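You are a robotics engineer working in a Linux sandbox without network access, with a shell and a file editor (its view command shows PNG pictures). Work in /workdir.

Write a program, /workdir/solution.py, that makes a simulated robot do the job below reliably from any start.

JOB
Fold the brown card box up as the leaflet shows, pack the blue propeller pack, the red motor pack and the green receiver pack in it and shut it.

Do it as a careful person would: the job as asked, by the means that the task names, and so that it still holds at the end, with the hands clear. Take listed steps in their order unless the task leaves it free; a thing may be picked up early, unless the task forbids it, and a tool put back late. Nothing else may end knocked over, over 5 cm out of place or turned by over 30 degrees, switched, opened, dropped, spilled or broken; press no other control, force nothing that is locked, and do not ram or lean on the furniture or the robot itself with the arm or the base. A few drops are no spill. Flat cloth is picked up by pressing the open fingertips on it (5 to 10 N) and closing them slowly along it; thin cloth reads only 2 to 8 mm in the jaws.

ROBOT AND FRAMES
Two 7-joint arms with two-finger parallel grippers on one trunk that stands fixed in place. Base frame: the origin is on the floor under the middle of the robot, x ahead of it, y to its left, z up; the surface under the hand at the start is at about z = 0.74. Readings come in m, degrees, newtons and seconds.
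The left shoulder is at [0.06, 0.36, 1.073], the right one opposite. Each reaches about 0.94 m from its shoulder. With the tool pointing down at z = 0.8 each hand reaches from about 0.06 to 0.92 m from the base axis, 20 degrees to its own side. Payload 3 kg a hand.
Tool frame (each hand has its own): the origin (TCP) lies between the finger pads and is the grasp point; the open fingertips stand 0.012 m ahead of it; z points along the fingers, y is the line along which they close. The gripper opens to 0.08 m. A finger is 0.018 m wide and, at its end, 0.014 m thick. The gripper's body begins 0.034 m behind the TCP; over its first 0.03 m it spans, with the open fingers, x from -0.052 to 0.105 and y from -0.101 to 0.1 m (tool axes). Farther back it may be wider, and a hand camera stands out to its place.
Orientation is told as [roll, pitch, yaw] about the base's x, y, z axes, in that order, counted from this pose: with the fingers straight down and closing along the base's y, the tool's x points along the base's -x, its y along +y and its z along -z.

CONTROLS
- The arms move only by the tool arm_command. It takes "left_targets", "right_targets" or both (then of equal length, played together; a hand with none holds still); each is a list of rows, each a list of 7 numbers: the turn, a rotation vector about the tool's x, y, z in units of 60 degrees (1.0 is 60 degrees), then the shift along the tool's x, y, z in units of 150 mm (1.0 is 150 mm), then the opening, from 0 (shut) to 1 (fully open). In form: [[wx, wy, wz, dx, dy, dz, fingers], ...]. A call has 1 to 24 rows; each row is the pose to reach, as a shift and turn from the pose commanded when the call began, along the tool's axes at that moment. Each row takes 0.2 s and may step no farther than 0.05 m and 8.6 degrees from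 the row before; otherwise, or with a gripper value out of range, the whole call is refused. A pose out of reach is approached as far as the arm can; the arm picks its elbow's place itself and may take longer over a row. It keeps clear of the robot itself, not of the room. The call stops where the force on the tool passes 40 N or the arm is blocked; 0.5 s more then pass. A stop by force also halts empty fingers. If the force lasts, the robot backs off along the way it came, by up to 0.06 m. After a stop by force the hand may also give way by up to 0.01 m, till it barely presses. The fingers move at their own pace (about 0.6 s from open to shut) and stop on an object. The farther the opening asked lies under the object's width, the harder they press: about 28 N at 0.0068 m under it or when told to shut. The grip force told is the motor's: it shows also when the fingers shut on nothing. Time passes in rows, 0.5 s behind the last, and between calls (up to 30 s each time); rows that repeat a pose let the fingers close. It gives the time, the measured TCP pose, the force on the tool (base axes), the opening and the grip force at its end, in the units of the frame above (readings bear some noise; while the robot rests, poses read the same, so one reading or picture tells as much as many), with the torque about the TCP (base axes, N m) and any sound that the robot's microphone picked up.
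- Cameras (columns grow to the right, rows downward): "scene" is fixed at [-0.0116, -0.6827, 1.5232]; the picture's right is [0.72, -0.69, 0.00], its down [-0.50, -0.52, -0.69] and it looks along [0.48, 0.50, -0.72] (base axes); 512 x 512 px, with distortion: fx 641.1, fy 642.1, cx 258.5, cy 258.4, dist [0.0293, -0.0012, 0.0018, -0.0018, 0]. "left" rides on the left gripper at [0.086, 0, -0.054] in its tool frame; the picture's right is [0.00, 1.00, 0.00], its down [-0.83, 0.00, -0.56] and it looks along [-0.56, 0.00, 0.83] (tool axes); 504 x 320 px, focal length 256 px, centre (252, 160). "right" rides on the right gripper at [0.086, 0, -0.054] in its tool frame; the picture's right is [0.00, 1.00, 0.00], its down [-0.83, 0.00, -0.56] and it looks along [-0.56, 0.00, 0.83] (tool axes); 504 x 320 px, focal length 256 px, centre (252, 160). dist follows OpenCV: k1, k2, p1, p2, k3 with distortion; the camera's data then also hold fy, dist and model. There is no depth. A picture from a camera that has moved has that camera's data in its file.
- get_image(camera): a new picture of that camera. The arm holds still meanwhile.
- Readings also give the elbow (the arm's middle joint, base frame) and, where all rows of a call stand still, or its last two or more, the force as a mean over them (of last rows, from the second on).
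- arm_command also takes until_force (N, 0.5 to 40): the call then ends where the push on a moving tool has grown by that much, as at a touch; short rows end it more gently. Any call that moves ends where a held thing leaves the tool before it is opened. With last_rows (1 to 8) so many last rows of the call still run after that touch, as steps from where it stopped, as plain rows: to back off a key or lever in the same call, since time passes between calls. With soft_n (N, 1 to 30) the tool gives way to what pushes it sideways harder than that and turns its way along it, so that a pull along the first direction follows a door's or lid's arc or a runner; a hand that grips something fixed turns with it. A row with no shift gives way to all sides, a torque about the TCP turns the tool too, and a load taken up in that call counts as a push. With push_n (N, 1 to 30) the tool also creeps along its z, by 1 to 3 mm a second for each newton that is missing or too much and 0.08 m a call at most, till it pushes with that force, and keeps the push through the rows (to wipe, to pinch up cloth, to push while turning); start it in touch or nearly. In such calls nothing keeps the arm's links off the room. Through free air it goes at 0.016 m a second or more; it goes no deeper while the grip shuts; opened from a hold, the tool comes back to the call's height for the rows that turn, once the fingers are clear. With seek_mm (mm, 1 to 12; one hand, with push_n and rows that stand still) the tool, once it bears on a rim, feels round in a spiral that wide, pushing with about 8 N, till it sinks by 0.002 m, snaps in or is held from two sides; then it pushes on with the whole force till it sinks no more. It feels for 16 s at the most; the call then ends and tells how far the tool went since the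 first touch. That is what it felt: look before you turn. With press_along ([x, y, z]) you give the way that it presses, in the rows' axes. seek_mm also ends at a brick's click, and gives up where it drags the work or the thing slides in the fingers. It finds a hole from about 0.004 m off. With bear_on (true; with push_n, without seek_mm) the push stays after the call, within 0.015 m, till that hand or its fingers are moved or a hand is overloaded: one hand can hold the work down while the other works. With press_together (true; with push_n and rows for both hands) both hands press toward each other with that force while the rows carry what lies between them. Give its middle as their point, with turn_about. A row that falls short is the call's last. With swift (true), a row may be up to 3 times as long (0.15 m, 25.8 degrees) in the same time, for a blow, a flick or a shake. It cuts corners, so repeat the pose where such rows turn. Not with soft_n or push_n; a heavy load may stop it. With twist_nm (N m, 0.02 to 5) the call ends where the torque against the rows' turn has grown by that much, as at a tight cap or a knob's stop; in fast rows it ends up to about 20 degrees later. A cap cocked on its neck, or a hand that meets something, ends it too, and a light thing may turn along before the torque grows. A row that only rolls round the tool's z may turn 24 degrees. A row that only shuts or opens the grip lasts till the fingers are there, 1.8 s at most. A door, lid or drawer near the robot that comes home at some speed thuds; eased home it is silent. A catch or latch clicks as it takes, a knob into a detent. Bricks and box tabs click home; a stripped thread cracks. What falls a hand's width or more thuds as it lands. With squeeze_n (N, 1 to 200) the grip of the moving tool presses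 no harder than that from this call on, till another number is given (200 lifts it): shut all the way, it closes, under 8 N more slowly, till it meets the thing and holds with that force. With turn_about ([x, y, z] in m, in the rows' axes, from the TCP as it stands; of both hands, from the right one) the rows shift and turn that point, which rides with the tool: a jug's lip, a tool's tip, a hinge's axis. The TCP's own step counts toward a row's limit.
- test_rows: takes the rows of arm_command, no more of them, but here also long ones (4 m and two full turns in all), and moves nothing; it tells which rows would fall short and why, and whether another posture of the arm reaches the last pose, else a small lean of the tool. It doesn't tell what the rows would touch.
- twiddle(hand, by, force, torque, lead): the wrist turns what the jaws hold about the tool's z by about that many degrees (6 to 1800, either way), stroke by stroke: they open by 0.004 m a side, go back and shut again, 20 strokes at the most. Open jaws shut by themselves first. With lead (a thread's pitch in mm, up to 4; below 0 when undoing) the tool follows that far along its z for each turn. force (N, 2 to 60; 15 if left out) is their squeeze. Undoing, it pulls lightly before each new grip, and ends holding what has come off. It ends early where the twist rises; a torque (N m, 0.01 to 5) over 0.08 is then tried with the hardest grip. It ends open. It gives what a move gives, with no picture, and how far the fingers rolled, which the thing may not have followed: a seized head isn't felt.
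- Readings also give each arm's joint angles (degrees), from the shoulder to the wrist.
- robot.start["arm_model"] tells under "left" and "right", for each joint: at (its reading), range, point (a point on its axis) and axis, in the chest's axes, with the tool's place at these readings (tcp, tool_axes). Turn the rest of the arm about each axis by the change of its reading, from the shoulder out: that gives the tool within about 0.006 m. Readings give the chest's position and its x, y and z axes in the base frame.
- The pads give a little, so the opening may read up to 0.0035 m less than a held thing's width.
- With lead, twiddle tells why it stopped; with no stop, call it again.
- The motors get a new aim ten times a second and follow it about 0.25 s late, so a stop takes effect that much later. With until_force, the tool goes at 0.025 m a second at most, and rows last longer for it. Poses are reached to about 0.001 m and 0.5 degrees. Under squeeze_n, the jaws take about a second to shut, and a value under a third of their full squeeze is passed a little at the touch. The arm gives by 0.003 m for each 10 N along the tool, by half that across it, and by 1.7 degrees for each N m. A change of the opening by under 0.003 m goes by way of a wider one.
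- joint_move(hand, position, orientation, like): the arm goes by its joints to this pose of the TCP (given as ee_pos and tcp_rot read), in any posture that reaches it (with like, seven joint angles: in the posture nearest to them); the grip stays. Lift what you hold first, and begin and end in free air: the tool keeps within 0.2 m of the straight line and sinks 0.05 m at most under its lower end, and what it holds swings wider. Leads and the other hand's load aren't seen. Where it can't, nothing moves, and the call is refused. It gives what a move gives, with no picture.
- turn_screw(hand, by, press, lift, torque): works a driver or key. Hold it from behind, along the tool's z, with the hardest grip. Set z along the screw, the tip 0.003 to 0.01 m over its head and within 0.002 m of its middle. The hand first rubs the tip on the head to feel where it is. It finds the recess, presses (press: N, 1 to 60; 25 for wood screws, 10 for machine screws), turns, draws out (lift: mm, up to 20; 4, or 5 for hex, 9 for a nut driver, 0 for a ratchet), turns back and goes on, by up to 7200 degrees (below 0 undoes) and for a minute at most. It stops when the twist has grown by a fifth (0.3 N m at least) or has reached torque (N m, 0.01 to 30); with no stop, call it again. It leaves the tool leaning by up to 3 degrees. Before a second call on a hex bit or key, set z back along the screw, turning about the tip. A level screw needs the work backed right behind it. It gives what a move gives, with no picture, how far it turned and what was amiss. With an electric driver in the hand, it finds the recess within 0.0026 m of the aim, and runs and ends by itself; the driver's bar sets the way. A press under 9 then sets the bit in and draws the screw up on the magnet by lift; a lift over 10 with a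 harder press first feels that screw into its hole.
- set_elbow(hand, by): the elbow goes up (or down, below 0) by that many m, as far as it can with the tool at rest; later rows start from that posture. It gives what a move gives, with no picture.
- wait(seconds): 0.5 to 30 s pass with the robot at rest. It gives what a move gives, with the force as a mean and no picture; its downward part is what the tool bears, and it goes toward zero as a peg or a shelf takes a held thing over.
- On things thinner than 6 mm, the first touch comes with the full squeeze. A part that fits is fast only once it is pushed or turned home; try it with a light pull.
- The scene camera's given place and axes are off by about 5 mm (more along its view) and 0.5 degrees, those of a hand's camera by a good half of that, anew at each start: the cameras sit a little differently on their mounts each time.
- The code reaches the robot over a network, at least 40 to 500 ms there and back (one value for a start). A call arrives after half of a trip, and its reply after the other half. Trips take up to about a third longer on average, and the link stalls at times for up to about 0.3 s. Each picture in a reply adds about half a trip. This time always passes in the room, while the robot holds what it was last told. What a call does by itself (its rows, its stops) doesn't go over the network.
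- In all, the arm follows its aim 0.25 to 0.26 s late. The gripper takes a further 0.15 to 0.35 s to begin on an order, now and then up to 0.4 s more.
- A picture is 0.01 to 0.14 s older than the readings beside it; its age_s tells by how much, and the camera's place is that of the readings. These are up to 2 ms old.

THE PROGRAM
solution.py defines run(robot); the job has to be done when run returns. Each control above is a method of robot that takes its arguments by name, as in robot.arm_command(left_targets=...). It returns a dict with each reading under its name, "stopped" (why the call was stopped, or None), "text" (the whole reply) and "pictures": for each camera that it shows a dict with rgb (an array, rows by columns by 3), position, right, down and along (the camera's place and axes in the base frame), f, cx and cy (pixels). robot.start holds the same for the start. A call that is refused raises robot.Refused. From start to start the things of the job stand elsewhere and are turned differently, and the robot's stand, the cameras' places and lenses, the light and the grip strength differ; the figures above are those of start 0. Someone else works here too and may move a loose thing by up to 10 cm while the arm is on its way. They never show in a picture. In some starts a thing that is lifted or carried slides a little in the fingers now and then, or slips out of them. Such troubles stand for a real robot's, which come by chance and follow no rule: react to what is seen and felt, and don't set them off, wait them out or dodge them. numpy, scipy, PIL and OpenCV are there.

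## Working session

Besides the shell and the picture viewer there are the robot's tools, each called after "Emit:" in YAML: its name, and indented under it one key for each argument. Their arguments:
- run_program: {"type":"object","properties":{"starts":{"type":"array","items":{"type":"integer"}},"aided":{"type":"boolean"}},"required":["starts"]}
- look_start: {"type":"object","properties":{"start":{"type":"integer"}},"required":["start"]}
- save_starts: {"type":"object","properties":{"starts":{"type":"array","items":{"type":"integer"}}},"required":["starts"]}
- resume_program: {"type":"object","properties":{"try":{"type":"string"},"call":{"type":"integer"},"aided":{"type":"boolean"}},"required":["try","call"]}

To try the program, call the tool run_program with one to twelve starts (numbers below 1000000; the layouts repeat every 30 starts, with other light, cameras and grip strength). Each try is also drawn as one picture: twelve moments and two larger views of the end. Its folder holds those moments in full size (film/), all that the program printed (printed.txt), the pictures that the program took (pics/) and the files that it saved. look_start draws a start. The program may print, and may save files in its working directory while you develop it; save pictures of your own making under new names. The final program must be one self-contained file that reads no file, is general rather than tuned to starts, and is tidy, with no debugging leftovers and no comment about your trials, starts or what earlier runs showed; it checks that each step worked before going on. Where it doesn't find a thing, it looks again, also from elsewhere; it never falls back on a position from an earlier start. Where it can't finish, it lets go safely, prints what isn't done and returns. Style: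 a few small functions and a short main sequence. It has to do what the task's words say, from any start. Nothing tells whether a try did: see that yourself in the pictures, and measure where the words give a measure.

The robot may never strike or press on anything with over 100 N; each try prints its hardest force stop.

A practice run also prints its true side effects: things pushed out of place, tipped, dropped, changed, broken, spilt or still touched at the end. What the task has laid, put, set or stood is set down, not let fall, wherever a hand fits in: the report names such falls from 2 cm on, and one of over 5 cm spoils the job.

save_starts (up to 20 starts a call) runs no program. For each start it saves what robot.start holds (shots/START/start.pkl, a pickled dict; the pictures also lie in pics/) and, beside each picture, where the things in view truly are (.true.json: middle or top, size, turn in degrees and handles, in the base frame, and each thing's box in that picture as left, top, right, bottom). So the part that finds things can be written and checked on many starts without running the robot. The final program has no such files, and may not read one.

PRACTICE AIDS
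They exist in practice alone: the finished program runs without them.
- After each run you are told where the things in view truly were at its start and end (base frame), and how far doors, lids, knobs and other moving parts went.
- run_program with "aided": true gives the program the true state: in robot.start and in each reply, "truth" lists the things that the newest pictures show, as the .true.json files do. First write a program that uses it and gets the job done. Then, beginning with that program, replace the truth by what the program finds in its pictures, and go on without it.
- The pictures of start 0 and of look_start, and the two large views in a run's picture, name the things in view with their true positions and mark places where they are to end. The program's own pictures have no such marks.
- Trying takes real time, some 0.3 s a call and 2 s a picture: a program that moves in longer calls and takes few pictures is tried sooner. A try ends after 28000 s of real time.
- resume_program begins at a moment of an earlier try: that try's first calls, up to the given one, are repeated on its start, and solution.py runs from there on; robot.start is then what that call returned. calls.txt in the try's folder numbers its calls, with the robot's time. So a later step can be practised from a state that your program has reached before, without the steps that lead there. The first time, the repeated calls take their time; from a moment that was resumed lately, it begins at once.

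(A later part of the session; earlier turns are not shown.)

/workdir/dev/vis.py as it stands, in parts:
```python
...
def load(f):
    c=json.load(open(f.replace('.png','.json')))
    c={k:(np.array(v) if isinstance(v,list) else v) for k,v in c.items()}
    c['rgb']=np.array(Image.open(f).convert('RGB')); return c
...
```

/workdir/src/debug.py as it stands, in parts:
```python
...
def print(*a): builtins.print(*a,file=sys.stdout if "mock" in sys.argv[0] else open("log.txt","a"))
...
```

Emit:
run_program:
  starts: [2,10,23]
  aided: true

```text
start 2: the program crashed; ended at 237 s after 96 calls; force stops 1, the hardest at 40 N; side effects: spares box is still touched; picture: runs/086_start2/film.png
truly, at the start (base frame, m): brown card box middle [0.43, 0.003, 0.741], turned 156.0 degrees; blue propeller pack middle [0.381, 0.242, 0.749], turned 68.0 degrees; brown card box inside top [0.429, 0.001, 0.743], turned 156.0 degrees; red motor pack middle [0.475, 0.25, 0.75], turned -87.0 degrees; green receiver pack middle [0.629, 0.213, 0.748], turned -129.0 degrees; brown card box left side middle [0.519, -0.036, 0.741], turned to -0.0 degrees (shut 90.0, open 0.0); brown card box left front ear middle [0.564, 0.067, 0.741], turned to -0.0 degrees (shut 90.0, open 0.0); brown card box front wall middle [0.475, 0.105, 0.741], turned to -0.0 degrees (shut 90.0, open 0.0); box leaflet middle [0.699, -0.07, 0.873], turned -90.0 degrees; brown card box left back ear middle [0.474, -0.139, 0.741], turned to 0.0 degrees (shut 90.0, open 0.0); brown card box back wall middle [0.385, -0.1, 0.741], turned to -0.0 degrees (shut 90.0, open 0.0); brown card box wall top middle [0.486, 0.132, 0.741], turned to -0.0 degrees (shut 90.0, open 0.0); brown card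 box right side middle [0.341, 0.042, 0.741], turned to -0.0 degrees (shut 90.0, open 0.0); brown card box inner wall middle [0.498, 0.158, 0.741], turned to -0.0 degrees (shut 90.0, open 0.0); brown card box right front ear middle [0.386, 0.145, 0.741], turned to -0.0 degrees (shut 90.0, open 0.0); brown card box right back ear middle [0.296, -0.061, 0.741], turned to 0.0 degrees (shut 90.0, open 0.0)
truly, at the end (base frame, m): brown card box middle [0.418, -0.033, 0.741], turned 178.0 degrees; blue propeller pack middle [0.381, 0.242, 0.749], turned 68.0 degrees; brown card box inside top [0.418, -0.035, 0.743], turned 178.0 degrees; red motor pack middle [0.475, 0.25, 0.75], turned -87.0 degrees; brown card box inner wall middle [0.423, 0.137, 0.742], turned to 0.4 degrees (shut 90.0, open 0.0); brown card box wall top middle [0.422, 0.108, 0.742], turned to -0.1 degrees (shut 90.0, open 0.0); brown card box right back ear middle [0.359, -0.114, 0.777], turned to 90.8 degrees (shut 90.0, open 0.0); brown card box left back ear middle [0.473, -0.118, 0.777], turned to 90.4 degrees (shut 90.0, open 0.0); brown card box back wall middle [0.415, -0.145, 0.742], turned to 0.1 degrees (shut 90.0, open 0.0); brown card box right side middle [0.335, -0.031, 0.764], turned to 63.5 degrees (shut 90.0, open 0.0); brown card box left side middle [0.501, -0.035, 0.765], turned to 64.1 degrees (shut 90.0, open 0.0); brown card box front wall middle [0.421, 0.079, 0.742], turned to 0.2 degrees (shut 90.0, open 0.0); brown card box right front ear middle [0.364, 0.05, 0.777], turned to 92.7 degrees (shut 90.0, open 0.0); brown card box left front ear middle [0.477, 0.049, 0.777], turned to 89.2 degrees (shut 90.0, open 0.0); brown card box lid middle [0.412, -0.252, 0.742], turned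 to -0.1 degrees (shut 90.0, open 0.0); brown card box right lid wing middle [0.325, -0.253, 0.742], turned to 0.4 degrees (shut 90.0, open 0.0)
truly, parts that move: brown card box left side turns from 90 (shut) to 0 (open) degrees: -0 at the start, -0 to 126.4 on the way, 64.1 at the end; brown card box left front ear turns from 90 (shut) to 0 (open) degrees: -0 at the start, -0 to 166.6 on the way, 89.2 at the end; brown card box front wall turns from 90 (shut) to 0 (open) degrees: -0 at the start, -0.4 to 0.2 on the way, 0.2 at the end; brown card box left back ear turns from 90 (shut) to 0 (open) degrees: 0 at the start, 0 to 166.8 on the way, 90.4 at the end; brown card box back wall turns from 90 (shut) to 0 (open) degrees: -0 at the start, -0.5 to 0.3 on the way, 0.1 at the end; brown card box wall top turns from 90 (shut) to 0 (open) degrees: -0 at the start, -0.1 to -0 on the way, -0.1 at the end; brown card box right side turns from 90 (shut) to 0 (open) degrees: -0 at the start, -0.2 to 125.7 on the way, 63.5 at the end; brown card box inner wall turns from 90 (shut) to 0 (open) degrees: -0 at the start, -0 to 0.4 on the way, 0.4 at the end
Traceback (most recent call last):
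  File "solution.py", line 564, in run
    whole(arms,place(arms))
    ~~~~~^^^^^^^^^^^^^^^^^^
  File "solution.py", line 547, in whole
    raise_front(arms,box); box=true_box(arms,'left')
    ~~~~~~~~~~~^^^^^^^^^^
  File "solution.py", line 296, in raise_front
    crack(arms, "left", box.sub(0, INNER_Y, 90), 180, INNER, 8)
    ~~~~~^^^^^^^^^^^^^^^^^^^^^^^^^^^^^^^^^^^^^^^^^^^^^^^^^^^^^^
  File "solution.py", line 216, in crack
    lift_edge(arms, hand, hinge, finger, length, force)
    ~~~~~~~~~^^^^^^^^^^^^^^^^^^^^^^^^^^^^^^^^^^^^^^^^^^
  File "solution.py", line 207, in lift_edge
    push, _, bearing = go((length - depth, 0, 1.5))
                       ~~^^^^^^^^^^^^^^^^^^^^^^^^^^
  File "solution.py", line 198, in go
    arms.go(hand, *[pose._replace(place=pose.place + (0, 0, low)) for pose in poses], rest=2)
    ~~~~~~~^^^^^^^^^^^^^^^^^^^^^^^^^^^^^^^^^^^^^^^^^^^^^^^^^^^^^^^^^^^^^^^^^^^^^^^^^^^^^^^^^^
  File "solution.py", line 107, in go
    self.both(**{hand: poses}, **options)
    ~~~~~~~~~^^^^^^^^^^^^^^^^^^^^^^^^^^^^
  File "solution.py", line 104, in both
    raise Trouble(f"a move was stopped: {why}")
<run_path>.Trouble: a move was stopped: stopped in row 4 (left hand): the force on the tool passed its limit at 40 N (the readings are from after the stop); the commanded pose is now the measured one

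start 10: the program crashed; ended at 148 s after 69 calls; force stops 0; side effects: spares box lid is still touched; picture: runs/086_start10/film.png
truly, at the start (base frame, m): brown card box middle [0.391, -0.208, 0.741], turned -174.0 degrees; blue propeller pack middle [0.362, 0.103, 0.749], turned 23.0 degrees; brown card box inside top [0.392, -0.209, 0.743], turned -174.0 degrees; red motor pack middle [0.542, 0.076, 0.75], turned -159.0 degrees; green receiver pack middle [0.574, 0.143, 0.748], turned 0.0 degrees; box leaflet middle [0.635, -0.201, 0.873], turned -90.0 degrees; brown card box left back ear middle [0.5, -0.308, 0.741], turned to 0.0 degrees (shut 90.0, open 0.0); brown card box left side middle [0.488, -0.197, 0.741], turned to -0.0 degrees (shut 90.0, open 0.0); brown card box left lid wing middle [0.502, -0.419, 0.741], turned to 0.0 degrees (shut 90.0, open 0.0); brown card box back wall middle [0.404, -0.319, 0.741], turned to -0.0 degrees (shut 90.0, open 0.0); brown card box lid middle [0.415, -0.426, 0.741], turned to 0.0 degrees (shut 90.0, open 0.0); connector carton middle [0.683, -0.407, 1.24], turned -92.0 degrees; brown card box left front ear middle [0.475, -0.085, 0.741], turned to -0.0 degrees (shut 90.0, open 0.0); brown card box right back ear middle [0.307, -0.329, 0.741], turned to 0.0 degrees (shut 90.0, open 0.0); brown card box front wall middle [0.379, -0.096, 0.741], turned to -0.0 degrees (shut 90.0, open 0.0); brown card box right side middle [0.295, -0.218, 0.741], turned to -0.0 degrees (shut 90.0, open 0.0)
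truly, at the end (base frame, m): brown card box middle [0.353, -0.209, 0.742], turned 179.0 degrees; blue propeller pack middle [0.362, 0.103, 0.749], turned 23.0 degrees; brown card box inside top [0.353, -0.21, 0.743], turned 179.0 degrees; brown card box lid middle [0.349, -0.428, 0.741], turned to 0.4 degrees (shut 90.0, open 0.0); brown card box right back ear middle [0.268, -0.319, 0.765], turned to 0.1 degrees (shut 90.0, open 0.0); brown card box lid flap middle [0.348, -0.53, 0.741], turned to 0.2 degrees (shut 90.0, open 0.0); brown card box left lid wing middle [0.436, -0.433, 0.742], turned to 0.3 degrees (shut 90.0, open 0.0); brown card box right lid wing middle [0.262, -0.43, 0.742], turned to 0.3 degrees (shut 90.0, open 0.0); brown card box back wall middle [0.351, -0.321, 0.742], turned to -0.5 degrees (shut 90.0, open 0.0); brown card box right side middle [0.27, -0.207, 0.765], turned to 63.6 degrees (shut 90.0, open 0.0); brown card box left back ear middle [0.435, -0.322, 0.764], turned to 0.0 degrees (shut 90.0, open 0.0); brown card box right front ear middle [0.297, -0.126, 0.777], turned to 92.0 degrees (shut 90.0, open 0.0); brown card box left side middle [0.436, -0.21, 0.764], turned to 61.6 degrees (shut 90.0, open 0.0); green signal plug middle [0.416, -0.711, 0.745], turned -90.0 degrees; brown card box left front ear middle [0.412, -0.126, 0.778], turned to 89.6 degrees (shut 90.0, open 0.0); brown card box front wall middle [0.354, -0.096, 0.742], turned to 0.1 degrees (shut 90.0, open 0.0)
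truly, parts that move: brown card box left back ear turns from 90 (shut) to 0 (open) degrees: 0 at the start, 0 to 0 on the way, 0 at the end; brown card box left side turns from 90 (shut) to 0 (open) degrees: -0 at the start, -0 to 123.1 on the way, 61.6 at the end; brown card box left lid wing turns from 90 (shut) to 0 (open) degrees: 0 at the start, 0 to 0.3 on the way, 0.3 at the end; brown card box back wall turns from 90 (shut) to 0 (open) degrees: -0 at the start, -0.6 to 0.4 on the way, -0.5 at the end; brown card box lid turns from 90 (shut) to 0 (open) degrees: 0 at the start, -0.2 to 0.7 on the way, 0.4 at the end; brown card box left front ear turns from 90 (shut) to 0 (open) degrees: -0 at the start, -0 to 165.6 on the way, 89.6 at the end; brown card box right back ear turns from 90 (shut) to 0 (open) degrees: 0 at the start, 0 to 0.1 on the way, 0.1 at the end; brown card box front wall turns from 90 (shut) to 0 (open) degrees: -0 at the start, -0 to 0.4 on the way, 0.1 at the end
Traceback (most recent call last):
  File "solution.py", line 564, in run
    whole(arms,place(arms))
    ~~~~~^^^^^^^^^^^^^^^^^^
  File "solution.py", line 546, in whole
    fold_ears(arms,box); box = true_box(arms, "left", "right")
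    ~~~~~~~~~^^^^^^^^^^
  File "solution.py", line 279, in fold_ears
    fold_ear(arms, box, "left", -1, -1)
    ~~~~~~~~^^^^^^^^^^^^^^^^^^^^^^^^^^^
  File "solution.py", line 268, in fold_ear
    arms.go(hand, *start, *map(behind, (5, 20, 35, *np.linspace(41, 88, 9))), rest=2)
    ~~~~~~~^^^^^^^^^^^^^^^^^^^^^^^^^^^^^^^^^^^^^^^^^^^^^^^^^^^^^^^^^^^^^^^^^^^^^^^^^^
  File "solution.py", line 107, in go
    self.both(**{hand: poses}, **options)
    ~~~~~~~~~^^^^^^^^^^^^^^^^^^^^^^^^^^^^
  File "solution.py", line 104, in both
    raise Trouble(f"a move was stopped: {why}")
<run_path>.Trouble: a move was stopped: out of reach

start 23: the program crashed; ended at 250 s after 106 calls; force stops 0; side effects: spares box inner is still touched; spares box right back ear is still touched; spares box left back ear is still touched; picture: runs/086_start23/film.png
truly, at the start (base frame, m): brown card box middle [0.401, -0.066, 0.741], turned -174.0 degrees; blue propeller pack middle [0.322, 0.223, 0.749], turned -163.0 degrees; brown card box inside top [0.402, -0.068, 0.743], turned -174.0 degrees; red motor pack middle [0.407, 0.179, 0.75], turned -102.0 degrees; green receiver pack middle [0.475, 0.204, 0.748], turned 76.0 degrees; light switch middle [0.736, 0.26, 1.15], turned to 9.0 degrees (shut -9.0, open 9.0); brown card box left side middle [0.498, -0.055, 0.741], turned to -0.0 degrees (shut 90.0, open 0.0); brown card box right side middle [0.305, -0.077, 0.741], turned to -0.0 degrees (shut 90.0, open 0.0); brown card box front wall middle [0.389, 0.045, 0.741], turned to -0.0 degrees (shut 90.0, open 0.0); box leaflet middle [0.649, -0.12, 0.873], turned -90.0 degrees; brown card box back wall middle [0.414, -0.178, 0.741], turned to -0.0 degrees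 (shut 90.0, open 0.0); brown card box wall top middle [0.386, 0.074, 0.741], turned to -0.0 degrees (shut 90.0, open 0.0); brown card box left front ear middle [0.485, 0.056, 0.741], turned to -0.0 degrees (shut 90.0, open 0.0); brown card box left back ear middle [0.51, -0.167, 0.741], turned to 0.0 degrees (shut 90.0, open 0.0); brown card box right front ear middle [0.292, 0.035, 0.741], turned to -0.0 degrees (shut 90.0, open 0.0); brown card box right back ear middle [0.317, -0.188, 0.741], turned to 0.0 degrees (shut 90.0, open 0.0)
truly, at the end (base frame, m): brown card box middle [0.368, -0.081, 0.741], turned 179.0 degrees; blue propeller pack middle [0.322, 0.223, 0.749], turned -163.0 degrees; brown card box inside top [0.368, -0.083, 0.743], turned 179.0 degrees; red motor pack middle [0.407, 0.179, 0.75], turned -102.0 degrees; green receiver pack middle [0.475, 0.204, 0.748], turned 76.0 degrees; brown card box inner wall middle [0.369, -0.025, 0.795], turned to 25.9 degrees (shut 90.0, open 0.0); brown card box wall top middle [0.37, 0.003, 0.794], turned to 66.4 degrees (shut 90.0, open 0.0); brown card box front wall middle [0.37, 0.006, 0.767], turned to 88.3 degrees (shut 90.0, open 0.0); brown card box left back ear middle [0.413, -0.164, 0.769], turned to 92.3 degrees (shut 90.0, open 0.0); brown card box right back ear middle [0.322, -0.164, 0.769], turned to 89.5 degrees (shut 90.0, open 0.0); brown card box right front ear middle [0.325, 0.001, 0.769], turned to 92.8 degrees (shut 90.0, open 0.0); brown card box left front ear middle [0.414, -0.001, 0.77], turned to 94.5 degrees (shut 90.0, open 0.0); brown card box back wall middle [0.367, -0.194, 0.742], turned to 0.3 degrees (shut 90.0, open 0.0); brown card box right side middle [0.295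, -0.08, 0.767], turned to 85.6 degrees (shut 90.0, open 0.0); brown card box left side middle [0.442, -0.082, 0.767], turned to 84.8 degrees (shut 90.0, open 0.0); brown card box lid middle [0.365, -0.301, 0.742], turned to -0.4 degrees (shut 90.0, open 0.0)
truly, parts that move: light switch turns from -9 (shut) to 9 (open) degrees: 9 at the start, 9 to 9 on the way, 9 at the end; brown card box left side turns from 90 (shut) to 0 (open) degrees: -0 at the start, -0 to 125.3 on the way, 84.8 at the end; brown card box right side turns from 90 (shut) to 0 (open) degrees: -0 at the start, -0.1 to 127.3 on the way, 85.6 at the end; brown card box front wall turns from 90 (shut) to 0 (open) degrees: -0 at the start, -0.3 to 94 on the way, 88.3 at the end; brown card box back wall turns from 90 (shut) to 0 (open) degrees: -0 at the start, -0.5 to 1.1 on the way, 0.3 at the end; brown card box wall top turns from 90 (shut) to 0 (open) degrees: -0 at the start, -0.1 to 66.4 on the way, 66.4 at the end; brown card box left front ear turns from 90 (shut) to 0 (open) degrees: -0 at the start, -0 to 165.7 on the way, 94.5 at the end; brown card box left back ear turns from 90 (shut) to 0 (open) degrees: 0 at the start, 0 to 168.1 on the way, 92.3 at the end
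Traceback (most recent call last):
  File "solution.py", line 564, in run
    whole(arms,place(arms))
    ~~~~~^^^^^^^^^^^^^^^^^^
  File "solution.py", line 548, in whole
    lock_front(arms,box); box = true_box(arms, "left", "right")
    ~~~~~~~~~~^^^^^^^^^^
  File "solution.py", line 325, in lock_front
    arms.go("left", *[jaws(*step) for step in steps for _ in range(2)], rest=2)
    ~~~~~~~^^^^^^^^^^^^^^^^^^^^^^^^^^^^^^^^^^^^^^^^^^^^^^^^^^^^^^^^^^^^^^^^^^^^
  File "solution.py", line 107, in go
    self.both(**{hand: poses}, **options)
    ~~~~~~~~~^^^^^^^^^^^^^^^^^^^^^^^^^^^^
  File "solution.py", line 104, in both
    raise Trouble(f"a move was stopped: {why}")
<run_path>.Trouble: a move was stopped: out of reach
```

```bash
cd /workdir; for d in $(ls -d runs/* | tail -3); do echo $d; wc -l < $d/log.txt; tail -n 3 $d/log.txt | cut -c1-250; tail -n 1 $d/printed.txt; done
```

```text
runs/086_start10
75
[67] hold:164 R[   0.7 -239.7    5.9] g79.7/0 F[-5  4 35] b[0 0 0]-0 ls=62 lfe=90 rfe=92 
[68] hold:167 R[   0.7 -239.7    6. ] g79.7/0 F[-4  3 29] b[0 0 0]-0 ls=62 lfe=90 rfe=92 
[69] fold_ear:268 L[-114.9 -131.5   79.6] g0.0/27 F[1 1 0] rF[-4  4 29] b[0 0 0]-0 ls=62 rs=64 rfe=92 ["left hand out of reach, approached as far as the arm can: row 10 (row 10: the arm would meet the robot's body; short by 0.014 m and 0.0 degrees)"]
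<run_path>.Trouble: a move was stopped: out of reach
runs/086_start2
105
[94] hold:164 R[ -0.5 -34.6   4. ] g79.9/0 F[-9 -5 27] b[1 0 0]-1 ls=64 lfe=89 lbe=90 rs=64 rfe=93 rbe=91 
[95] lift_edge:202 L[  0.3 211.5   1. ] g0.0/20 F[0 0 0] rF[-7 -5 26] b[1 0 0]-1 ls=64 lfe=89 lbe=90 rs=64 rfe=93 rbe=91 
[96] lift_edge:207 L[  1.4 208.6   0.9] g14.1/1 F[1 0 0] rF[-1 -2  8] b[1 0 0]-1 ls=64 lfe=89 lbe=90 rs=64 rfe=93 rbe=91 ['stops so far: 1, the hardest at 40 N', 'stopped in row 4 (left hand): the force on the tool passed its limit at 40 N (the readi
<run_path>.Trouble: a move was stopped: stopped in row 4 (left hand): the force on the tool passed its limit at 40 N (the readings are from after the stop); the commanded pose is now the measured one
runs/086_start23
114
[104] lock_front:321 L[  0.1 130.2  90.6] g59.3/0 F[0 1 0] rF[-2 -1 16] b[0 0 0]-0 ls=84 rs=86 fw=77 wt=26 lfe=88 lbe=92 rfe=93 rbe=90 iw=7 
[105] lock_front:322 L[ 0.6 67.6 56.3] g59.3/0 F[-1  0  2] rF[-3 -1 15] b[0 0 0]-0 ls=85 rs=86 fw=91 wt=65 lfe=98 lbe=92 rfe=96 rbe=90 iw=25 
[106] lock_front:325 L[ 0.3 67.  56.6] g53.4/0 F[0 0 3] rF[-1 -1 15] b[0 0 0]-0 ls=85 rs=86 fw=88 wt=66 lfe=94 lbe=92 rfe=93 rbe=90 iw=26 ['left hand out of reach, approached as far as the arm can: row 1 (row 1: the arm would meet the other arm; shor
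<run_path>.Trouble: a move was stopped: out of reach
```

```bash
cd /workdir; cat > /tmp/l.py <<'E'
import json,glob,numpy as np
def layout(s):
    T={}
    for f in glob.glob(f'/workdir/shots/{s}/pics/*.true.json'):
        for x in json.load(open(f))['things']: T[x['name'].replace('brown card box ','')]=x
    return T
rows=[]
for s in range(30):
    T=layout(s); b=T['brown card box']; L=T['box leaflet']
    P=[tuple(int(1000*v) for v in T[n]['centre'][:2]) if n in T else None for n in('blue propeller pack','red motor pack','green receiver pack')]
    rows.append((int(1000*L['centre'][0]-96.5),s,int(1000*L['centre'][1]),L['yaw'],[int(1000*v) for v in b['centre'][:2]],b['yaw']%360-180,b['foot_top_z'][0],P))
for r in sorted(rows): print(*r)
E
python3 /tmp/l.py; grep -h "passed its limit" runs/*/log.txt | sed 's/  */ /g' | cut -c1-150
```

```text
538 10 -201 -90.0 [391, -208] 6.0 0.74 [(362, 103), (542, 76), (574, 143)]
545 7 -232 -90.0 [358, -147] 11.0 0.74 [(345, 102), (434, 57), (550, 115)]
552 12 -220 -90.0 [364, -151] 13.0 0.74 [(595, 117), (380, 115), (476, 95)]
552 13 -220 -90.0 [396, -158] -7.0 0.74 [(332, 100), (425, 94), (537, 42)]
552 15 -270 -90.0 [385, -247] -7.0 0.74 [(318, 78), (305, -19), (414, 64)]
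552 18 -170 -90.0 [354, -115] 7.0 0.74 [(585, 131), (324, 141), (423, 177)]
552 23 -120 -90.0 [401, -66] 6.0 0.74 [(322, 223), (407, 179), (475, 204)]
553 16 -98 -90.0 [412, -127] 0.0 0.74 [(366, 161), (590, 170), (495, 113)]
602 0 -170 -90.0 [480, -162] 2.0 0.74 [(340, 184), (422, 145), (606, 153)]
602 1 -220 -90.0 [411, -218] -9.0 0.74 [(533, 11), (621, 110), (472, 65)]
602 2 -70 -90.0 [430, 3] -24.0 0.74 [(381, 242), (475, 250), (629, 213)]
602 5 -170 -90.0 [473, -140] -1.0 0.74 [(391, 129), (551, 90), (579, 172)]
602 8 -120 -90.0 [467, -104] 5.0 0.74 [(387, 230), (593, 150), (478, 168)]
602 26 -220 -90.0 [440, -206] -15.0 0.74 [(530, 113), (627, 75), (351, 115)]
602 27 -270 -90.0 [471, -251] 2.0 0.74 [(338, 22), (464, -4), (601, -3)]
604 29 -237 -90.0 [458, -207] 6.0 0.74 [(398, 103), (412, 29), (527, 74)]
652 3 -163 -90.0 [489, -171] -24.0 0.74 [(393, 143), (453, 60), (548, 127)]
652 4 -220 -90.0 [468, -169] 12.0 0.74 [(471, 109), (585, 130), (589, 49)]
652 6 -120 -90.0 [482, -15] -18.0 0.74 [(401, 175), (513, 232), (673, 172)]
652 9 -270 -90.0 [502, -188] 3.0 0.74 [(666, 72), (398, 59), (561, 85)]
652 11 -70 -90.0 [471, -12] -7.0 0.74 [(431, 246), (523, 285), (609, 233)]
652 14 -220 -90.0 [474, -212] -4.0 0.74 [(404, 101), (505, 95), (622, 109)]
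652 17 -170 -90.0 [516, -153] 4.0 0.74 [(430, 125), (622, 129), (541, 142)]
652 20 -120 -90.0 [521, -66] -3.0 0.74 [(441, 222), (543, 202), (697, 177)]
652 24 -220 -90.0 [500, -171] -19.0 0.74 [(406, 70), (489, 74), (578, 103)]
652 25 -220 -90.0 [498, -179] -13.0 0.74 [(423, 72), (651, 61), (533, 141)]
653 22 -248 -90.0 [466, -149] 14.0 0.74 [(423, 122), (538, 129), (645, 27)]
654 28 -156 -90.0 [460, -112] -6.0 0.74 [(463, 225), (473, 139), (575, 101)]
702 19 -120 -90.0 [511, -103] 14.0 0.74 [(508, 198), (620, 120), (650, 224)]
702 21 -170 -90.0 [545, -87] 7.0 0.74 [(489, 167), (595, 175), (718, 115)]
[32] fold_ear:241 L[-39.3 108.4 35.9] g0.0/25 F[0 1 1] rF[-1 -2 8] b[ 28 -24 0]-7 fw=-2 rs=80 rfe=19 ['stops so far: 1, the hardest at 40 N', 'stopped
[20] fold_ear:246 L[60.1 57.1 33.2] g12.7/2 F[ 1 -1 0] rF[-2 0 11] b[-16 -1 0]4 rfe=89 lfe=172 ls=75 ['stops so far: 1, the hardest at 40 N', 'stopped
[7] crack:188 L[ 0.9 203.5 0.5] g14.1/0 F[0 0 0] b[ 1 0 -1]0 lbe=93 lfe=95 rfe=95 ls=64 rbe=94 rs=62 ['stops so far: 1, the hardest at 40 N', 'stopped
[3] run:393 L[ 0.4 207.7 1.1] g13.0/0 F[0 1 0] rF[ 0 -1 3] b[0 0 0]0 lbe=93 rbe=94 ls=64 rs=62 rfe=95 ['stops so far: 1, the hardest at 40 N', 'stoppe
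stopped in row 10 (left hand): the force on the tool passed its limit at 40 N (the readings are from after the stop); the commanded pose is now the me
[5] run:393 L[ -1.3 208.2 0.3] g0.3/0 F[0 1 0] b[ 0 -1 0]0 lbe=93 rbe=94 ls=64 rs=62 rfe=95 ['stops so far: 2, the hardest at 40 N', 'stopped in row 9
stopped in row 9 (left hand): the force on the tool passed its limit at 40 N (the readings are from after the stop); the commanded pose is now the mea
[7] run:393 L[ 0.7 212.3 0.4] g0.3/0 F[0 1 1] b[ 0 -1 0]0 lbe=93 rbe=93 ls=64 rs=62 rfe=95 ['stops so far: 3, the hardest at 40 N', 'stopped in row 5 
stopped in row 5 (left hand): the force on the tool passed its limit at 40 N (the readings are from after the stop); the commanded pose is now the mea
[11] run:393 L[ 0.3 208.9 0.2] g0.3/0 F[0 0 1] b[ 1 -3 0]0 lbe=93 rbe=93 ls=64 rs=62 rfe=95 ['stops so far: 4, the hardest at 40 N', 'stopped in row 7
stopped in row 7 (left hand): the force on the tool passed its limit at 40 N (the readings are from after the stop); the commanded pose is now the mea
[30] lock_front:292 L[ 0.9 80.6 30.4] g16.9/28 F[2 2 4] rF[ 0 -1 7] b[1 0 0]0 iw=5 wt=144 lbe=92 fw=87 lfe=165 rfe=166 ls=62 rbe=93 rs=66 ['stops so f
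[10] crack:205 R[ 114. -253.3 17.4] g0.3/26 F[0 0 0] b[ 0 -2 0]-0 rfe=90 rs=90 ls=90 rbe=93 lbe=93 rlw=1 ['stops so far: 1, the hardest at 40 N', 'sto
[22] crack:200 lF[-3 0 28] R[ 26.1 -356.8 0.4] g10.0/0 F[-2 0 3] b[0 0 0]0 rbe=92 lbe=93 llw=90 rs=91 wt=85 iw=94 fw=90 rlw=90 ['stops so far: 1, the 
[14] crack:206 R[ 27.1 -344.5 27.6] g0.0/26 F[-1 0 0] b[0 9 0]0 rlw=90 llw=90 rbe=93 lbe=93 rs=91 ls=90 wt=94 fw=90 iw=85 ['stops so far: 1, the harde
[3] hold:163 L[-0.5 74. 58.5] g79.7/0 F[1 0 4] b[0 0 0]0 iw=86 fw=90 lf=49 rs=91 llw=90 l=-1 rlw=90 lbe=93 rbe=93 bw=31 ls=90 wt=93 ['stops so far: 1,
[7] swing_lid:420 R[ 23.1 -61.1 161.4] g80.0/0 F[-1 1 3] b[0 0 0]0 wt=79 iw=100 fw=90 lf=49 ls=89 rs=89 llw=86 l=59 rlw=85 lbe=97 rbe=97 bw=64 ['stops
[96] lift_edge:207 L[ 1.4 208.6 0.9] g14.1/1 F[1 0 0] rF[-1 -2 8] b[1 0 0]-1 ls=64 lfe=89 lbe=90 rs=64 rfe=93 rbe=91 ['stops so far: 1, the hardest at
```

```bash
cd /workdir; for d in runs/086_start2 runs/086_start10 runs/086_start23; do echo == $d; grep -E "lift_edge|crack|push_blank|frame|goal" $d/log.txt | sed 's/  */ /g; s/\[ /[/g; s/ \]/]/g' | cut -c1-130; done
```

```text
== runs/086_start2
frame [429.8 2.7 740.] -23.6
goal [414.5 -35.3 740.]
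frame [429.8 2.8 740.] -23.8
[4] push_blank:187 L[88.9 163.9 3.3] g0.0/21 F[0 0 0] R[-139. -110.4 4.6] g0.0/20 F[0 0 0] b[0 0 -1]-0 
[5] push_blank:188 L[11. 136.6 3.4] g0.0/21 F[-1 0 4] R[-75. -190. 5.1] g0.0/20 F[0 0 0] b[10 -18 0]13 
frame [432. -17.6 740.] -11.4
[9] push_blank:187 L[89.5 163.2 2.] g0.1/20 F[0 0 0] R[-139.4 -109.9 5.3] g0.0/20 F[0 0 0] b[0 0 0]0 
[10] push_blank:188 L[34.3 151.1 3.3] g0.1/21 F[1 2 3] R[-120.4 -150.3 5.3] g0.0/21 F[0 -1 1] b[-3 -5 0]3 
frame [428.4 -22.4 740.] -7.7
[14] push_blank:187 L[89.6 163.7 1.7] g0.5/20 F[0 0 0] R[-141. -110.2 3.5] g0.1/21 F[-1 1 0] b[0 0 0]-0 
[15] push_blank:188 L[46.5 153. 2.7] g0.5/20 F[0 0 0] R[-126.4 -134.1 6.1] g0.1/20 F[0 0 0] b[-11 -11 0]7 
frame [415.3 -32.5 740.] -0.6
[22] lift_edge:202 lF[0 5 30] R[139.1 -19.3 3.2] g0.3/21 F[0 0 0] b[0 0 0]-0 
[23] lift_edge:207 lF[0 5 30] R[136.1 -20.2 0.6] g0.3/20 F[-1 -1 4] b[0 0 0]-0 
[24] lift_edge:207 lF[0 5 30] R[134.4 -20.6 0.9] g0.3/20 F[2 0 2] b[0 0 0]-0 
[25] lift_edge:207 lF[-1 5 30] R[133. -20.8 0.5] g0.3/21 F[2 0 3] b[0 0 0]-0 
[26] lift_edge:207 lF[0 5 30] R[132. -20.7 0.6] g0.3/20 F[2 -1 4] b[0 0 0]-0 
[27] lift_edge:207 lF[-1 5 31] R[131.1 -20.9 0.6] g0.3/20 F[5 -3 2] b[0 0 0]-0 
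[28] lift_edge:207 lF[0 5 31] R[131.1 -20.9 0.7] g0.3/20 F[8 -2 1] b[0 0 0]-0 
[29] lift_edge:207 lF[-1 5 30] R[130.8 -21.1 0.7] g0.3/20 F[12 -2 0] b[0 0 0]-0 
[30] lift_edge:207 lF[-2 5 31] R[130.3 -21.5 0.6] g0.3/21 F[14 -2 1] b[0 0 0]-0 
[31] lift_edge:207 lF[-3 5 31] R[129.7 -22. 0.7] g0.3/20 F[17 -2 3] b[-1 0 0]-0 
[32] lift_edge:208 lF[-5 5 31] R[112.2 -21.7 36.9] g0.3/21 F[10 -4 5] b[-2 -1 0]-0 ls=46 
[33] crack:217 lF[-4 4 31] R[139.7 -19.5 9.1] g0.3/20 F[-1 0 -1] b[-2 -1 0]-0 ls=20 
[34] crack_both:224 L[-134.5 17. 91.2] g0.0/18 F[0 0 0] R[139.8 -19.7 88.6] g0.3/21 F[0 0 0] b[-2 0 0]-0 ls=20 
[39] lift_edge:202 L[-137.6 21.4 1.4] g0.0/19 F[0 0 0] rF[-6 -3 29] b[-2 0 0]-0 ls=20 
[40] lift_edge:207 L[-135. 19.7 -0.1] g0.0/19 F[0 0 0] rF[-6 -3 30] b[-1 0 0]-0 ls=20 
[41] lift_edge:207 L[-134. 19.9 -1.] g0.0/19 F[0 0 0] rF[-6 -3 29] b[-1 0 0]-0 ls=20 
[42] lift_edge:207 L[-132.6 19.9 -1.6] g0.0/18 F[-2 0 1] rF[-6 -2 29] b[-1 0 0]-0 ls=20 
[43] lift_edge:207 L[-132.2 20. -1.9] g0.0/19 F[-6 0 3] rF[-6 -2 29] b[-1 0 0]-0 ls=20 
[44] lift_edge:207 L[-131.8 20.4 -1.6] g0.0/19 F[-5 0 1] rF[-4 -2 28] b[-1 0 0]-0 ls=20 
[45] lift_edge:207 L[-131.2 20.6 -1.8] g0.0/19 F[-10 1 4] rF[-3 -2 27] b[0 0 0]-0 ls=20 
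[46] lift_edge:207 L[-130. 20.4 -1.9] g0.0/19 F[-11 3 3] rF[-1 -2 27] b[1 0 0]-0 ls=20 
[47] lift_edge:207 L[-129.4 20.4 -2.] g0.0/18 F[-13 3 3] rF[1 -2 26] b[2 0 0]-0 ls=20 
[48] lift_edge:207 L[-128. 20.3 -1.8] g0.0/19 F[-16 4 4] rF[4 -2 24] b[3 0 0]-0 ls=20 
[49] lift_edge:207 L[-127.1 20.3 -1.8] g0.0/19 F[-17 4 4] rF[6 -2 23] b[4 0 0]-0 ls=20 
[50] lift_edge:208 L[-107.6 20.2 35.5] g0.0/18 F[-7 2 2] rF[7 -2 23] b[5 0 0]-1 ls=20 rs=51 
[51] crack:217 L[-138.7 19.7 10.5] g0.0/19 F[0 -1 0] rF[6 -1 23] b[5 0 0]-1 ls=20 rs=22 
[52] crack_both:227 L[-140.5 19.9 87.8] g0.0/19 F[0 0 1] R[33.1 -25.7 92.4] g79.7/0 F[0 0 0] b[1 0 0]-0 ls=20 rs=22 
frame [416.3 -33.4 740.] -1.4
frame [417.5 -33.3 740.] -1.5
frame [417.4 -33.4 740.] -1.5
[95] lift_edge:202 L[0.3 211.5 1.] g0.0/20 F[0 0 0] rF[-7 -5 26] b[1 0 0]-1 ls=64 lfe=89 lbe=90 rs=64 rfe=93 rbe=91 
[96] lift_edge:207 L[1.4 208.6 0.9] g14.1/1 F[1 0 0] rF[-1 -2 8] b[1 0 0]-1 ls=64 lfe=89 lbe=90 rs=64 rfe=93 rbe=91 ['stops so far
== runs/086_start10
frame [391.2 -207.7 740.] 6.2
goal [350.5 -207.7 740.]
frame [391.2 -207.8 740.] 6.3
[4] push_blank:187 L[93.2 162.8 0.7] g0.2/27 F[0 -1 0] R[79.8 -332.5 1.5] g0.1/28 F[1 0 -1] b[0 0 0]-0 
[5] push_blank:188 L[57.2 153.6 0.7] g0.2/27 F[1 1 1] R[-7.5 -325.7 2.9] g0.1/28 F[0 0 0] b[-38 6 0]-6 
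frame [352.6 -206.3 740.] -0.2
[12] lift_edge:202 lF[-1 9 29] R[140.5 -17.6 0.8] g0.0/28 F[0 0 0] b[0 -1 0]0 
[13] lift_edge:207 lF[-1 8 29] R[136.1 -19.7 0.6] g0.0/28 F[1 1 2] b[0 -1 0]0 
[14] lift_edge:207 lF[0 8 29] R[134.5 -19.9 0.4] g0.0/27 F[2 0 3] b[0 -1 0]0 
[15] lift_edge:207 lF[0 8 28] R[133.1 -20.2 0.7] g0.0/28 F[2 -1 3] b[0 -1 0]0 
[16] lift_edge:207 lF[0 8 28] R[131.4 -20.2 0.5] g0.0/28 F[3 0 2] b[0 -2 0]0 
[17] lift_edge:207 lF[0 8 29] R[131.3 -20.2 0.5] g0.0/28 F[5 0 2] b[0 -2 0]0 
[18] lift_edge:207 lF[-1 8 29] R[131.1 -20.3 0.6] g0.0/28 F[8 0 0] b[0 -2 0]0 
[19] lift_edge:207 lF[-1 7 29] R[131. -20.5 0.6] g0.0/28 F[11 0 2] b[0 -2 0]0 
[20] lift_edge:207 lF[-2 7 28] R[130.5 -21.2 0.7] g0.0/28 F[13 -2 1] b[-1 -2 0]0 
[21] lift_edge:207 lF[-3 7 29] R[129.5 -21.9 0.6] g0.0/28 F[16 -2 3] b[-2 -2 0]0 
[22] lift_edge:208 lF[-4 6 28] R[107.9 -19.9 35.7] g0.0/28 F[0 0 0] b[-3 -3 0]-1 ls=12 
[23] crack:217 lF[-4 6 28] R[140.4 -20.8 10.7] g0.0/28 F[0 -1 0] b[-3 -3 0]-1 ls=12 
[24] crack_both:224 L[-129.9 20.5 90.5] g0.1/28 F[-1 -1 0] R[140.5 -20.4 90.] g0.0/27 F[1 0 1] b[-3 -3 0]-1 ls=12 
[27] lift_edge:202 L[-139.7 19.1 1.] g0.1/28 F[-1 0 0] rF[-6 0 28] b[-3 -3 0]-1 ls=12 
[28] lift_edge:207 L[-135.4 20.1 -0.5] g0.1/28 F[0 0 0] rF[-6 1 29] b[-3 -3 0]-1 ls=12 
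[29] lift_edge:207 L[-133.9 19.8 -0.9] g0.1/28 F[-1 0 0] rF[-6 0 28] b[-3 -3 0]-1 ls=12 
[30] lift_edge:207 L[-133.7 19.2 -1.6] g0.1/28 F[-4 2 2] rF[-6 0 29] b[-3 -3 0]-1 ls=12 
[31] lift_edge:207 L[-133.3 19.3 -1.7] g0.1/28 F[-7 0 2] rF[-5 0 28] b[-3 -3 0]-1 ls=12 
[32] lift_edge:207 L[-132.7 19.2 -1.6] g0.1/28 F[-8 2 3] rF[-4 0 27] b[-2 -3 0]-1 ls=12 
[33] lift_edge:207 L[-132.1 19.3 -1.8] g0.1/27 F[-10 3 4] rF[-2 -1 27] b[-1 -3 0]-1 ls=12 
[34] lift_edge:207 L[-131.3 19.5 -1.7] g0.1/28 F[-11 1 3] rF[-1 0 26] b[-1 -3 0]-1 ls=12 
[35] lift_edge:207 L[-130.6 19.7 -1.8] g0.1/27 F[-14 3 4] rF[1 -1 25] b[0 -3 0]-1 ls=12 
[36] lift_edge:207 L[-130. 19.8 -1.6] g0.1/28 F[-13 2 2] rF[2 -1 24] b[1 -3 0]-1 ls=12 
[37] lift_edge:207 L[-129.2 19.7 -1.5] g0.1/28 F[-15 3 3] rF[4 -2 24] b[1 -3 0]-1 ls=12 
[38] lift_edge:207 L[-128.7 19.8 -1.5] g0.1/28 F[-16 2 2] rF[5 -2 23] b[2 -3 0]-1 ls=12 
[39] lift_edge:207 L[-127.4 20.1 -1.4] g0.1/28 F[-18 3 3] rF[7 -2 22] b[3 -3 0]-1 ls=12 
[40] lift_edge:208 L[-106.2 18.8 36.1] g0.1/27 F[-6 1 1] rF[9 -2 22] b[4 -3 0]-1 ls=12 rs=53 
[41] crack:217 L[-138.5 19.9 9.6] g0.1/28 F[0 0 0] rF[9 -1 22] b[3 -3 0]-1 ls=12 rs=24 
[42] crack_both:227 L[-139.4 19.1 90.1] g0.1/28 F[0 0 1] R[35.2 -25.8 90.9] g79.7/0 F[1 0 0] b[0 -3 0]-1 ls=12 rs=24 
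frame [352.6 -208.7 740.] -1.0
frame [352.7 -208.8 740.] -0.8
== runs/086_start23
frame [401.2 -66.1 740.] 6.4
goal [364.5 -78.7 740.]
frame [401.3 -66.2 740.] 6.4
[4] push_blank:187 L[89.8 162.8 1.7] g0.0/27 F[0 0 0] R[79.1 -331.2 0.3] g0.0/28 F[0 1 2] b[0 0 0]-0 
[5] push_blank:188 L[59.3 139.2 1.7] g0.0/27 F[0 0 -1] R[-4.2 -340.1 0.5] g0.0/27 F[1 0 0] b[-36 -11 0]-6 
frame [366.9 -80.7 740.] -0.0
[12] lift_edge:202 lF[-1 7 29] R[139.4 -19.9 3.8] g0.0/27 F[0 0 0] b[0 0 -1]0 
[13] lift_edge:207 lF[-1 7 30] R[135. -19.7 0.8] g0.0/28 F[2 0 1] b[0 0 -1]0 
[14] lift_edge:207 lF[0 7 30] R[133.4 -20. 0.7] g0.0/27 F[2 0 3] b[0 0 -1]0 
[15] lift_edge:207 lF[-1 7 30] R[132.5 -20.1 0.6] g0.0/27 F[2 -1 3] b[0 0 -1]0 
[16] lift_edge:207 lF[-1 7 30] R[131.1 -20.1 0.7] g0.0/27 F[5 -1 2] b[0 0 -1]0 
[17] lift_edge:207 lF[-1 6 30] R[130.9 -20.4 0.7] g0.0/26 F[8 1 1] b[0 0 -1]0 
[18] lift_edge:207 lF[-1 7 29] R[130.8 -20.5 0.7] g0.0/28 F[10 0 3] b[0 -1 -1]0 
[19] lift_edge:207 lF[-1 7 29] R[130.6 -20.6 0.7] g0.0/27 F[12 -1 3] b[-1 -1 -1]0 
[20] lift_edge:207 lF[-3 5 30] R[129.4 -22.1 0.7] g0.0/27 F[15 -2 2] b[-2 -1 -1]0 
[21] lift_edge:207 lF[-4 6 29] R[129.1 -22.2 0.7] g0.0/27 F[18 -4 1] b[-2 -1 -1]0 
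[22] lift_edge:208 lF[-5 6 29] R[110.6 -21.7 38.] g0.0/28 F[10 -3 6] b[-3 -2 -1]-1 ls=48 
[23] crack:217 lF[-6 5 29] R[139.7 -19.8 9.6] g0.0/26 F[-1 0 0] b[-3 -2 -1]-1 ls=21 
[24] crack_both:224 L[-129.4 20.4 90.5] g0.0/28 F[1 0 0] R[139.1 -19.1 89.9] g0.0/27 F[0 0 1] b[-3 -1 -1]-1 ls=21 
[30] lift_edge:202 L[-140. 19.7 1.] g0.0/27 F[0 0 0] rF[-7 -4 32] b[-2 -1 -1]-1 ls=21 
[31] lift_edge:207 L[-135.8 20.6 -0.1] g0.0/27 F[0 1 0] rF[-7 -3 32] b[-2 -1 -1]0 ls=21 
[32] lift_edge:207 L[-135. 20.2 -0.8] g0.0/27 F[0 0 0] rF[-6 -3 32] b[-2 -1 -1]0 ls=21 
[33] lift_edge:207 L[-133.1 19.9 -1.9] g0.0/27 F[0 0 0] rF[-6 -3 32] b[-2 -1 -1]0 ls=21 
[34] lift_edge:207 L[-132.7 19.8 -2.1] g0.0/28 F[-4 0 2] rF[-6 -3 31] b[-2 -1 -1]-1 ls=21 
[35] lift_edge:207 L[-132.6 20. -2.4] g0.0/27 F[-7 1 3] rF[-5 -3 31] b[-2 0 -1]-1 ls=21 
[36] lift_edge:207 L[-131.7 20.8 -2.3] g0.0/27 F[-9 1 1] rF[-4 -2 30] b[-1 0 -1]-1 ls=21 
[37] lift_edge:207 L[-131.2 20.8 -2.4] g0.0/27 F[-12 2 5] rF[-2 -2 30] b[0 0 -1]-1 ls=21 
[38] lift_edge:207 L[-129.5 21.4 -2.1] g0.0/27 F[-13 1 2] rF[0 -2 29] b[1 0 -1]-1 ls=21 
[39] lift_edge:207 L[-129.1 21.4 -2.2] g0.0/27 F[-15 3 6] rF[1 -1 28] b[2 0 -1]-1 ls=21 
[40] lift_edge:207 L[-127.9 21.5 -2.3] g0.0/26 F[-15 2 1] rF[4 -2 27] b[3 0 -1]-1 ls=21 
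[41] lift_edge:207 L[-127.5 21.5 -2.4] g0.0/28 F[-16 3 3] rF[4 -2 27] b[3 0 -1]-1 ls=21 
[42] lift_edge:208 L[-106. 20.9 35.5] g0.0/27 F[-6 2 2] rF[7 -2 26] b[5 0 -1]-1 ls=21 rs=52 
[43] crack:217 L[-139.6 20. 10.2] g0.0/27 F[1 -1 0] rF[7 -1 26] b[5 0 -1]-1 ls=21 rs=23 
[44] crack_both:227 L[-138.8 19.5 90.1] g0.0/27 F[0 0 1] R[34.1 -25.3 90.] g79.7/0 F[-1 0 -1] b[0 0 -1]-1 ls=21 rs=23 
frame [366.9 -81.3 740.] -0.8
frame [367.7 -81.1 740.] -0.8
frame [367.4 -81.3 740.] -1.0
[88] lift_edge:202 L[0.4 210.6 0.8] g0.0/24 F[-1 0 0] rF[-5 -3 29] b[1 0 0]-0 ls=63 rs=63 lfe=88 lbe=91 rfe=92 rbe=88 
[89] lift_edge:207 L[1.4 206.7 0.6] g0.0/24 F[1 2 3] rF[-5 -3 29] b[1 0 0]-0 ls=63 rs=63 lfe=88 lbe=91 rfe=92 rbe=88 
[90] lift_edge:207 L[0.2 205. 0.6] g0.0/24 F[0 2 3] rF[-5 -3 29] b[1 0 0]-0 ls=63 rs=63 lfe=88 lbe=91 rfe=92 rbe=88 
[91] lift_edge:207 L[0.4 204.3 0.6] g0.0/25 F[0 2 3] rF[-5 -2 28] b[1 0 0]-0 ls=63 rs=63 lfe=88 lbe=91 rfe=92 rbe=88 
[92] lift_edge:207 L[0.7 202.6 0.8] g0.0/24 F[-1 2 1] rF[-4 -2 28] b[1 0 0]-0 ls=63 rs=63 lfe=88 lbe=91 rfe=92 rbe=88 
[93] lift_edge:207 L[0.7 202.5 0.7] g0.0/24 F[-1 7 4] rF[-5 -3 28] b[1 0 0]-0 ls=63 rs=63 lfe=88 lbe=91 rfe=92 rbe=88 
[94] lift_edge:207 L[0.7 202.3 0.8] g0.0/25 F[1 11 2] rF[-4 -3 29] b[1 0 0]-0 ls=63 rs=63 lfe=88 lbe=91 rfe=92 rbe=88 
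[95] lift_edge:208 L[0.7 184.3 36.6] g0.0/24 F[0 5 3] rF[-4 -4 29] b[1 0 0]-0 ls=63 rs=63 fw=3 wt=29 lfe=88 lbe=91 rfe=92 rbe=88 i
[96] crack:217 L[1. 211.7 10.3] g0.0/24 F[0 1 0] rF[-4 -4 29] b[1 0 0]-0 ls=63 rs=63 fw=1 wt=12 lfe=88 lbe=91 rfe=92 rbe=88 iw=4 
frame [368.2 -81.3 740.] -0.8
```

```bash
cd /workdir; grep -n -i -E "drag|press.*slide" dev/*.py parts.py | head -20; head -5 dev/e1.py; for f in dev/e*.py; do echo "$f: $(grep -m1 -E '^#|\"\"\"' $f)"; done; grep -l -i "drag" runs/*/solution.py | head
```

```text
dev/e4.py:9:    b.go('right',(p+V(-0.03,0,0),rz(-b.a)@R),step=0.005,push_n=6); b.rep('dragged')
dev/e6.py:12:        b.go('right',(p+b.R@V(d/1000,0,0),Q),step=st,push_n=n,press_along=pa); b.rep('dragged'); print(b.where('right',at))
dev/e7.py:4:    b.drag('right',0,-50,(-0.02,0),-b.a)
dev/e8.py:4:    b.drag('right',0,-50,(-0.02,0),-b.a)
dev/e9.py:5:    b.drag('right',0,-50,(-0.03,0),-b.a)
dev/lib.py:87:    def drag(s,h,x,y,d,turn=0,R=None,n=14):
dev/lib.py:94:        s.go(h,(s.cmd[h][0]+V(0,0,0.03),None)); s.frame(); print('drag ->',s.o,s.a)
dev/lib.py:111:        b.drag('right',0,-30,(d*1.17,0),-b.a)
def run(robot):
    import os,time
    print(os.getcwd(), [a for a in dir(robot) if not a.startswith('_')])
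    b=Bot(robot)
    print(robot.start['truth'][:2])
dev/e1.py: 
dev/e10.py: 
dev/e11.py: 
dev/e12.py: 
dev/e13.py: 
dev/e14.py: 
dev/e15.py: 
dev/e16.py: 
dev/e17.py: 
dev/e18.py: 
dev/e19.py: 
dev/e2.py: 
dev/e20.py: 
dev/e21.py: 
dev/e22.py: 
dev/e23.py: 
dev/e24.py: 
dev/e3.py: 
dev/e4.py: 
dev/e5.py: 
dev/e6.py: 
dev/e7.py: 
dev/e8.py: 
dev/e9.py: 
runs/006_start0/solution.py
runs/008_start0/solution.py
runs/009_start0/solution.py
runs/010_start0/solution.py
runs/011_start0/solution.py
runs/012_start0/solution.py
runs/013_start0/solution.py
runs/014_start0/solution.py
runs/015_start0/solution.py
runs/016_start0/solution.pygrep: warning: stray \ before "
grep: warning: stray \ before "
grep: warning: stray \ before "
grep: warning: stray \ before "
grep: warning: stray \ before "
grep: warning: stray \ before "
grep: warning: stray \ before "
grep: warning: stray \ before "
grep: warning: stray \ before "
grep: warning: stray \ before "
grep: warning: stray \ before "
grep: warning: stray \ before "
grep: warning: stray \ before "
grep: warning: stray \ before "
grep: warning: stray \ before "
grep: warning: stray \ before "
grep: warning: stray \ before "
grep: warning: stray \ before "
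grep: warning: stray \ before "
grep: warning: stray \ before "
grep: warning: stray \ before "
grep: warning: stray \ before "
grep: warning: stray \ before "
grep: warning: stray \ before "
grep: warning: stray \ before "
grep: warning: stray \ before "
grep: warning: stray \ before "
grep: warning: stray \ before "
grep: warning: stray \ before "
grep: warning: stray \ before "
grep: warning: stray \ before "
grep: warning: stray \ before "
grep: warning: stray \ before "
grep: warning: stray \ before "
grep: warning: stray \ before "
grep: warning: stray \ before "
grep: warning: stray \ before "
grep: warning: stray \ before "
grep: warning: stray \ before "
grep: warning: stray \ before "
grep: warning: stray \ before "
grep: warning: stray \ before "
grep: warning: stray \ before "
grep: warning: stray \ before "
grep: warning: stray \ before "
grep: warning: stray \ before "
grep: warning: stray \ before "
grep: warning: stray \ before "
grep: warning: stray \ before "
grep: warning: stray \ before "
grep: warning: stray \ before "
grep: warning: stray \ before "
grep: warning: stray \ before "
grep: warning: stray \ before "
grep: warning: stray \ before "
grep: warning: stray \ before "
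grep: warning: stray \ before "
grep: warning: stray \ before "
grep: warning: stray \ before "
grep: warning: stray \ before "
grep: warning: stray \ before "
grep: warning: stray \ before "
grep: warning: stray \ before "
grep: warning: stray \ before "
grep: warning: stray \ before "
grep: warning: stray \ before "
grep: warning: stray \ before "
grep: warning: stray \ before "
grep: warning: stray \ before "
grep: warning: stray \ before "
grep: warning: stray \ before "
grep: warning: stray \ before "
```

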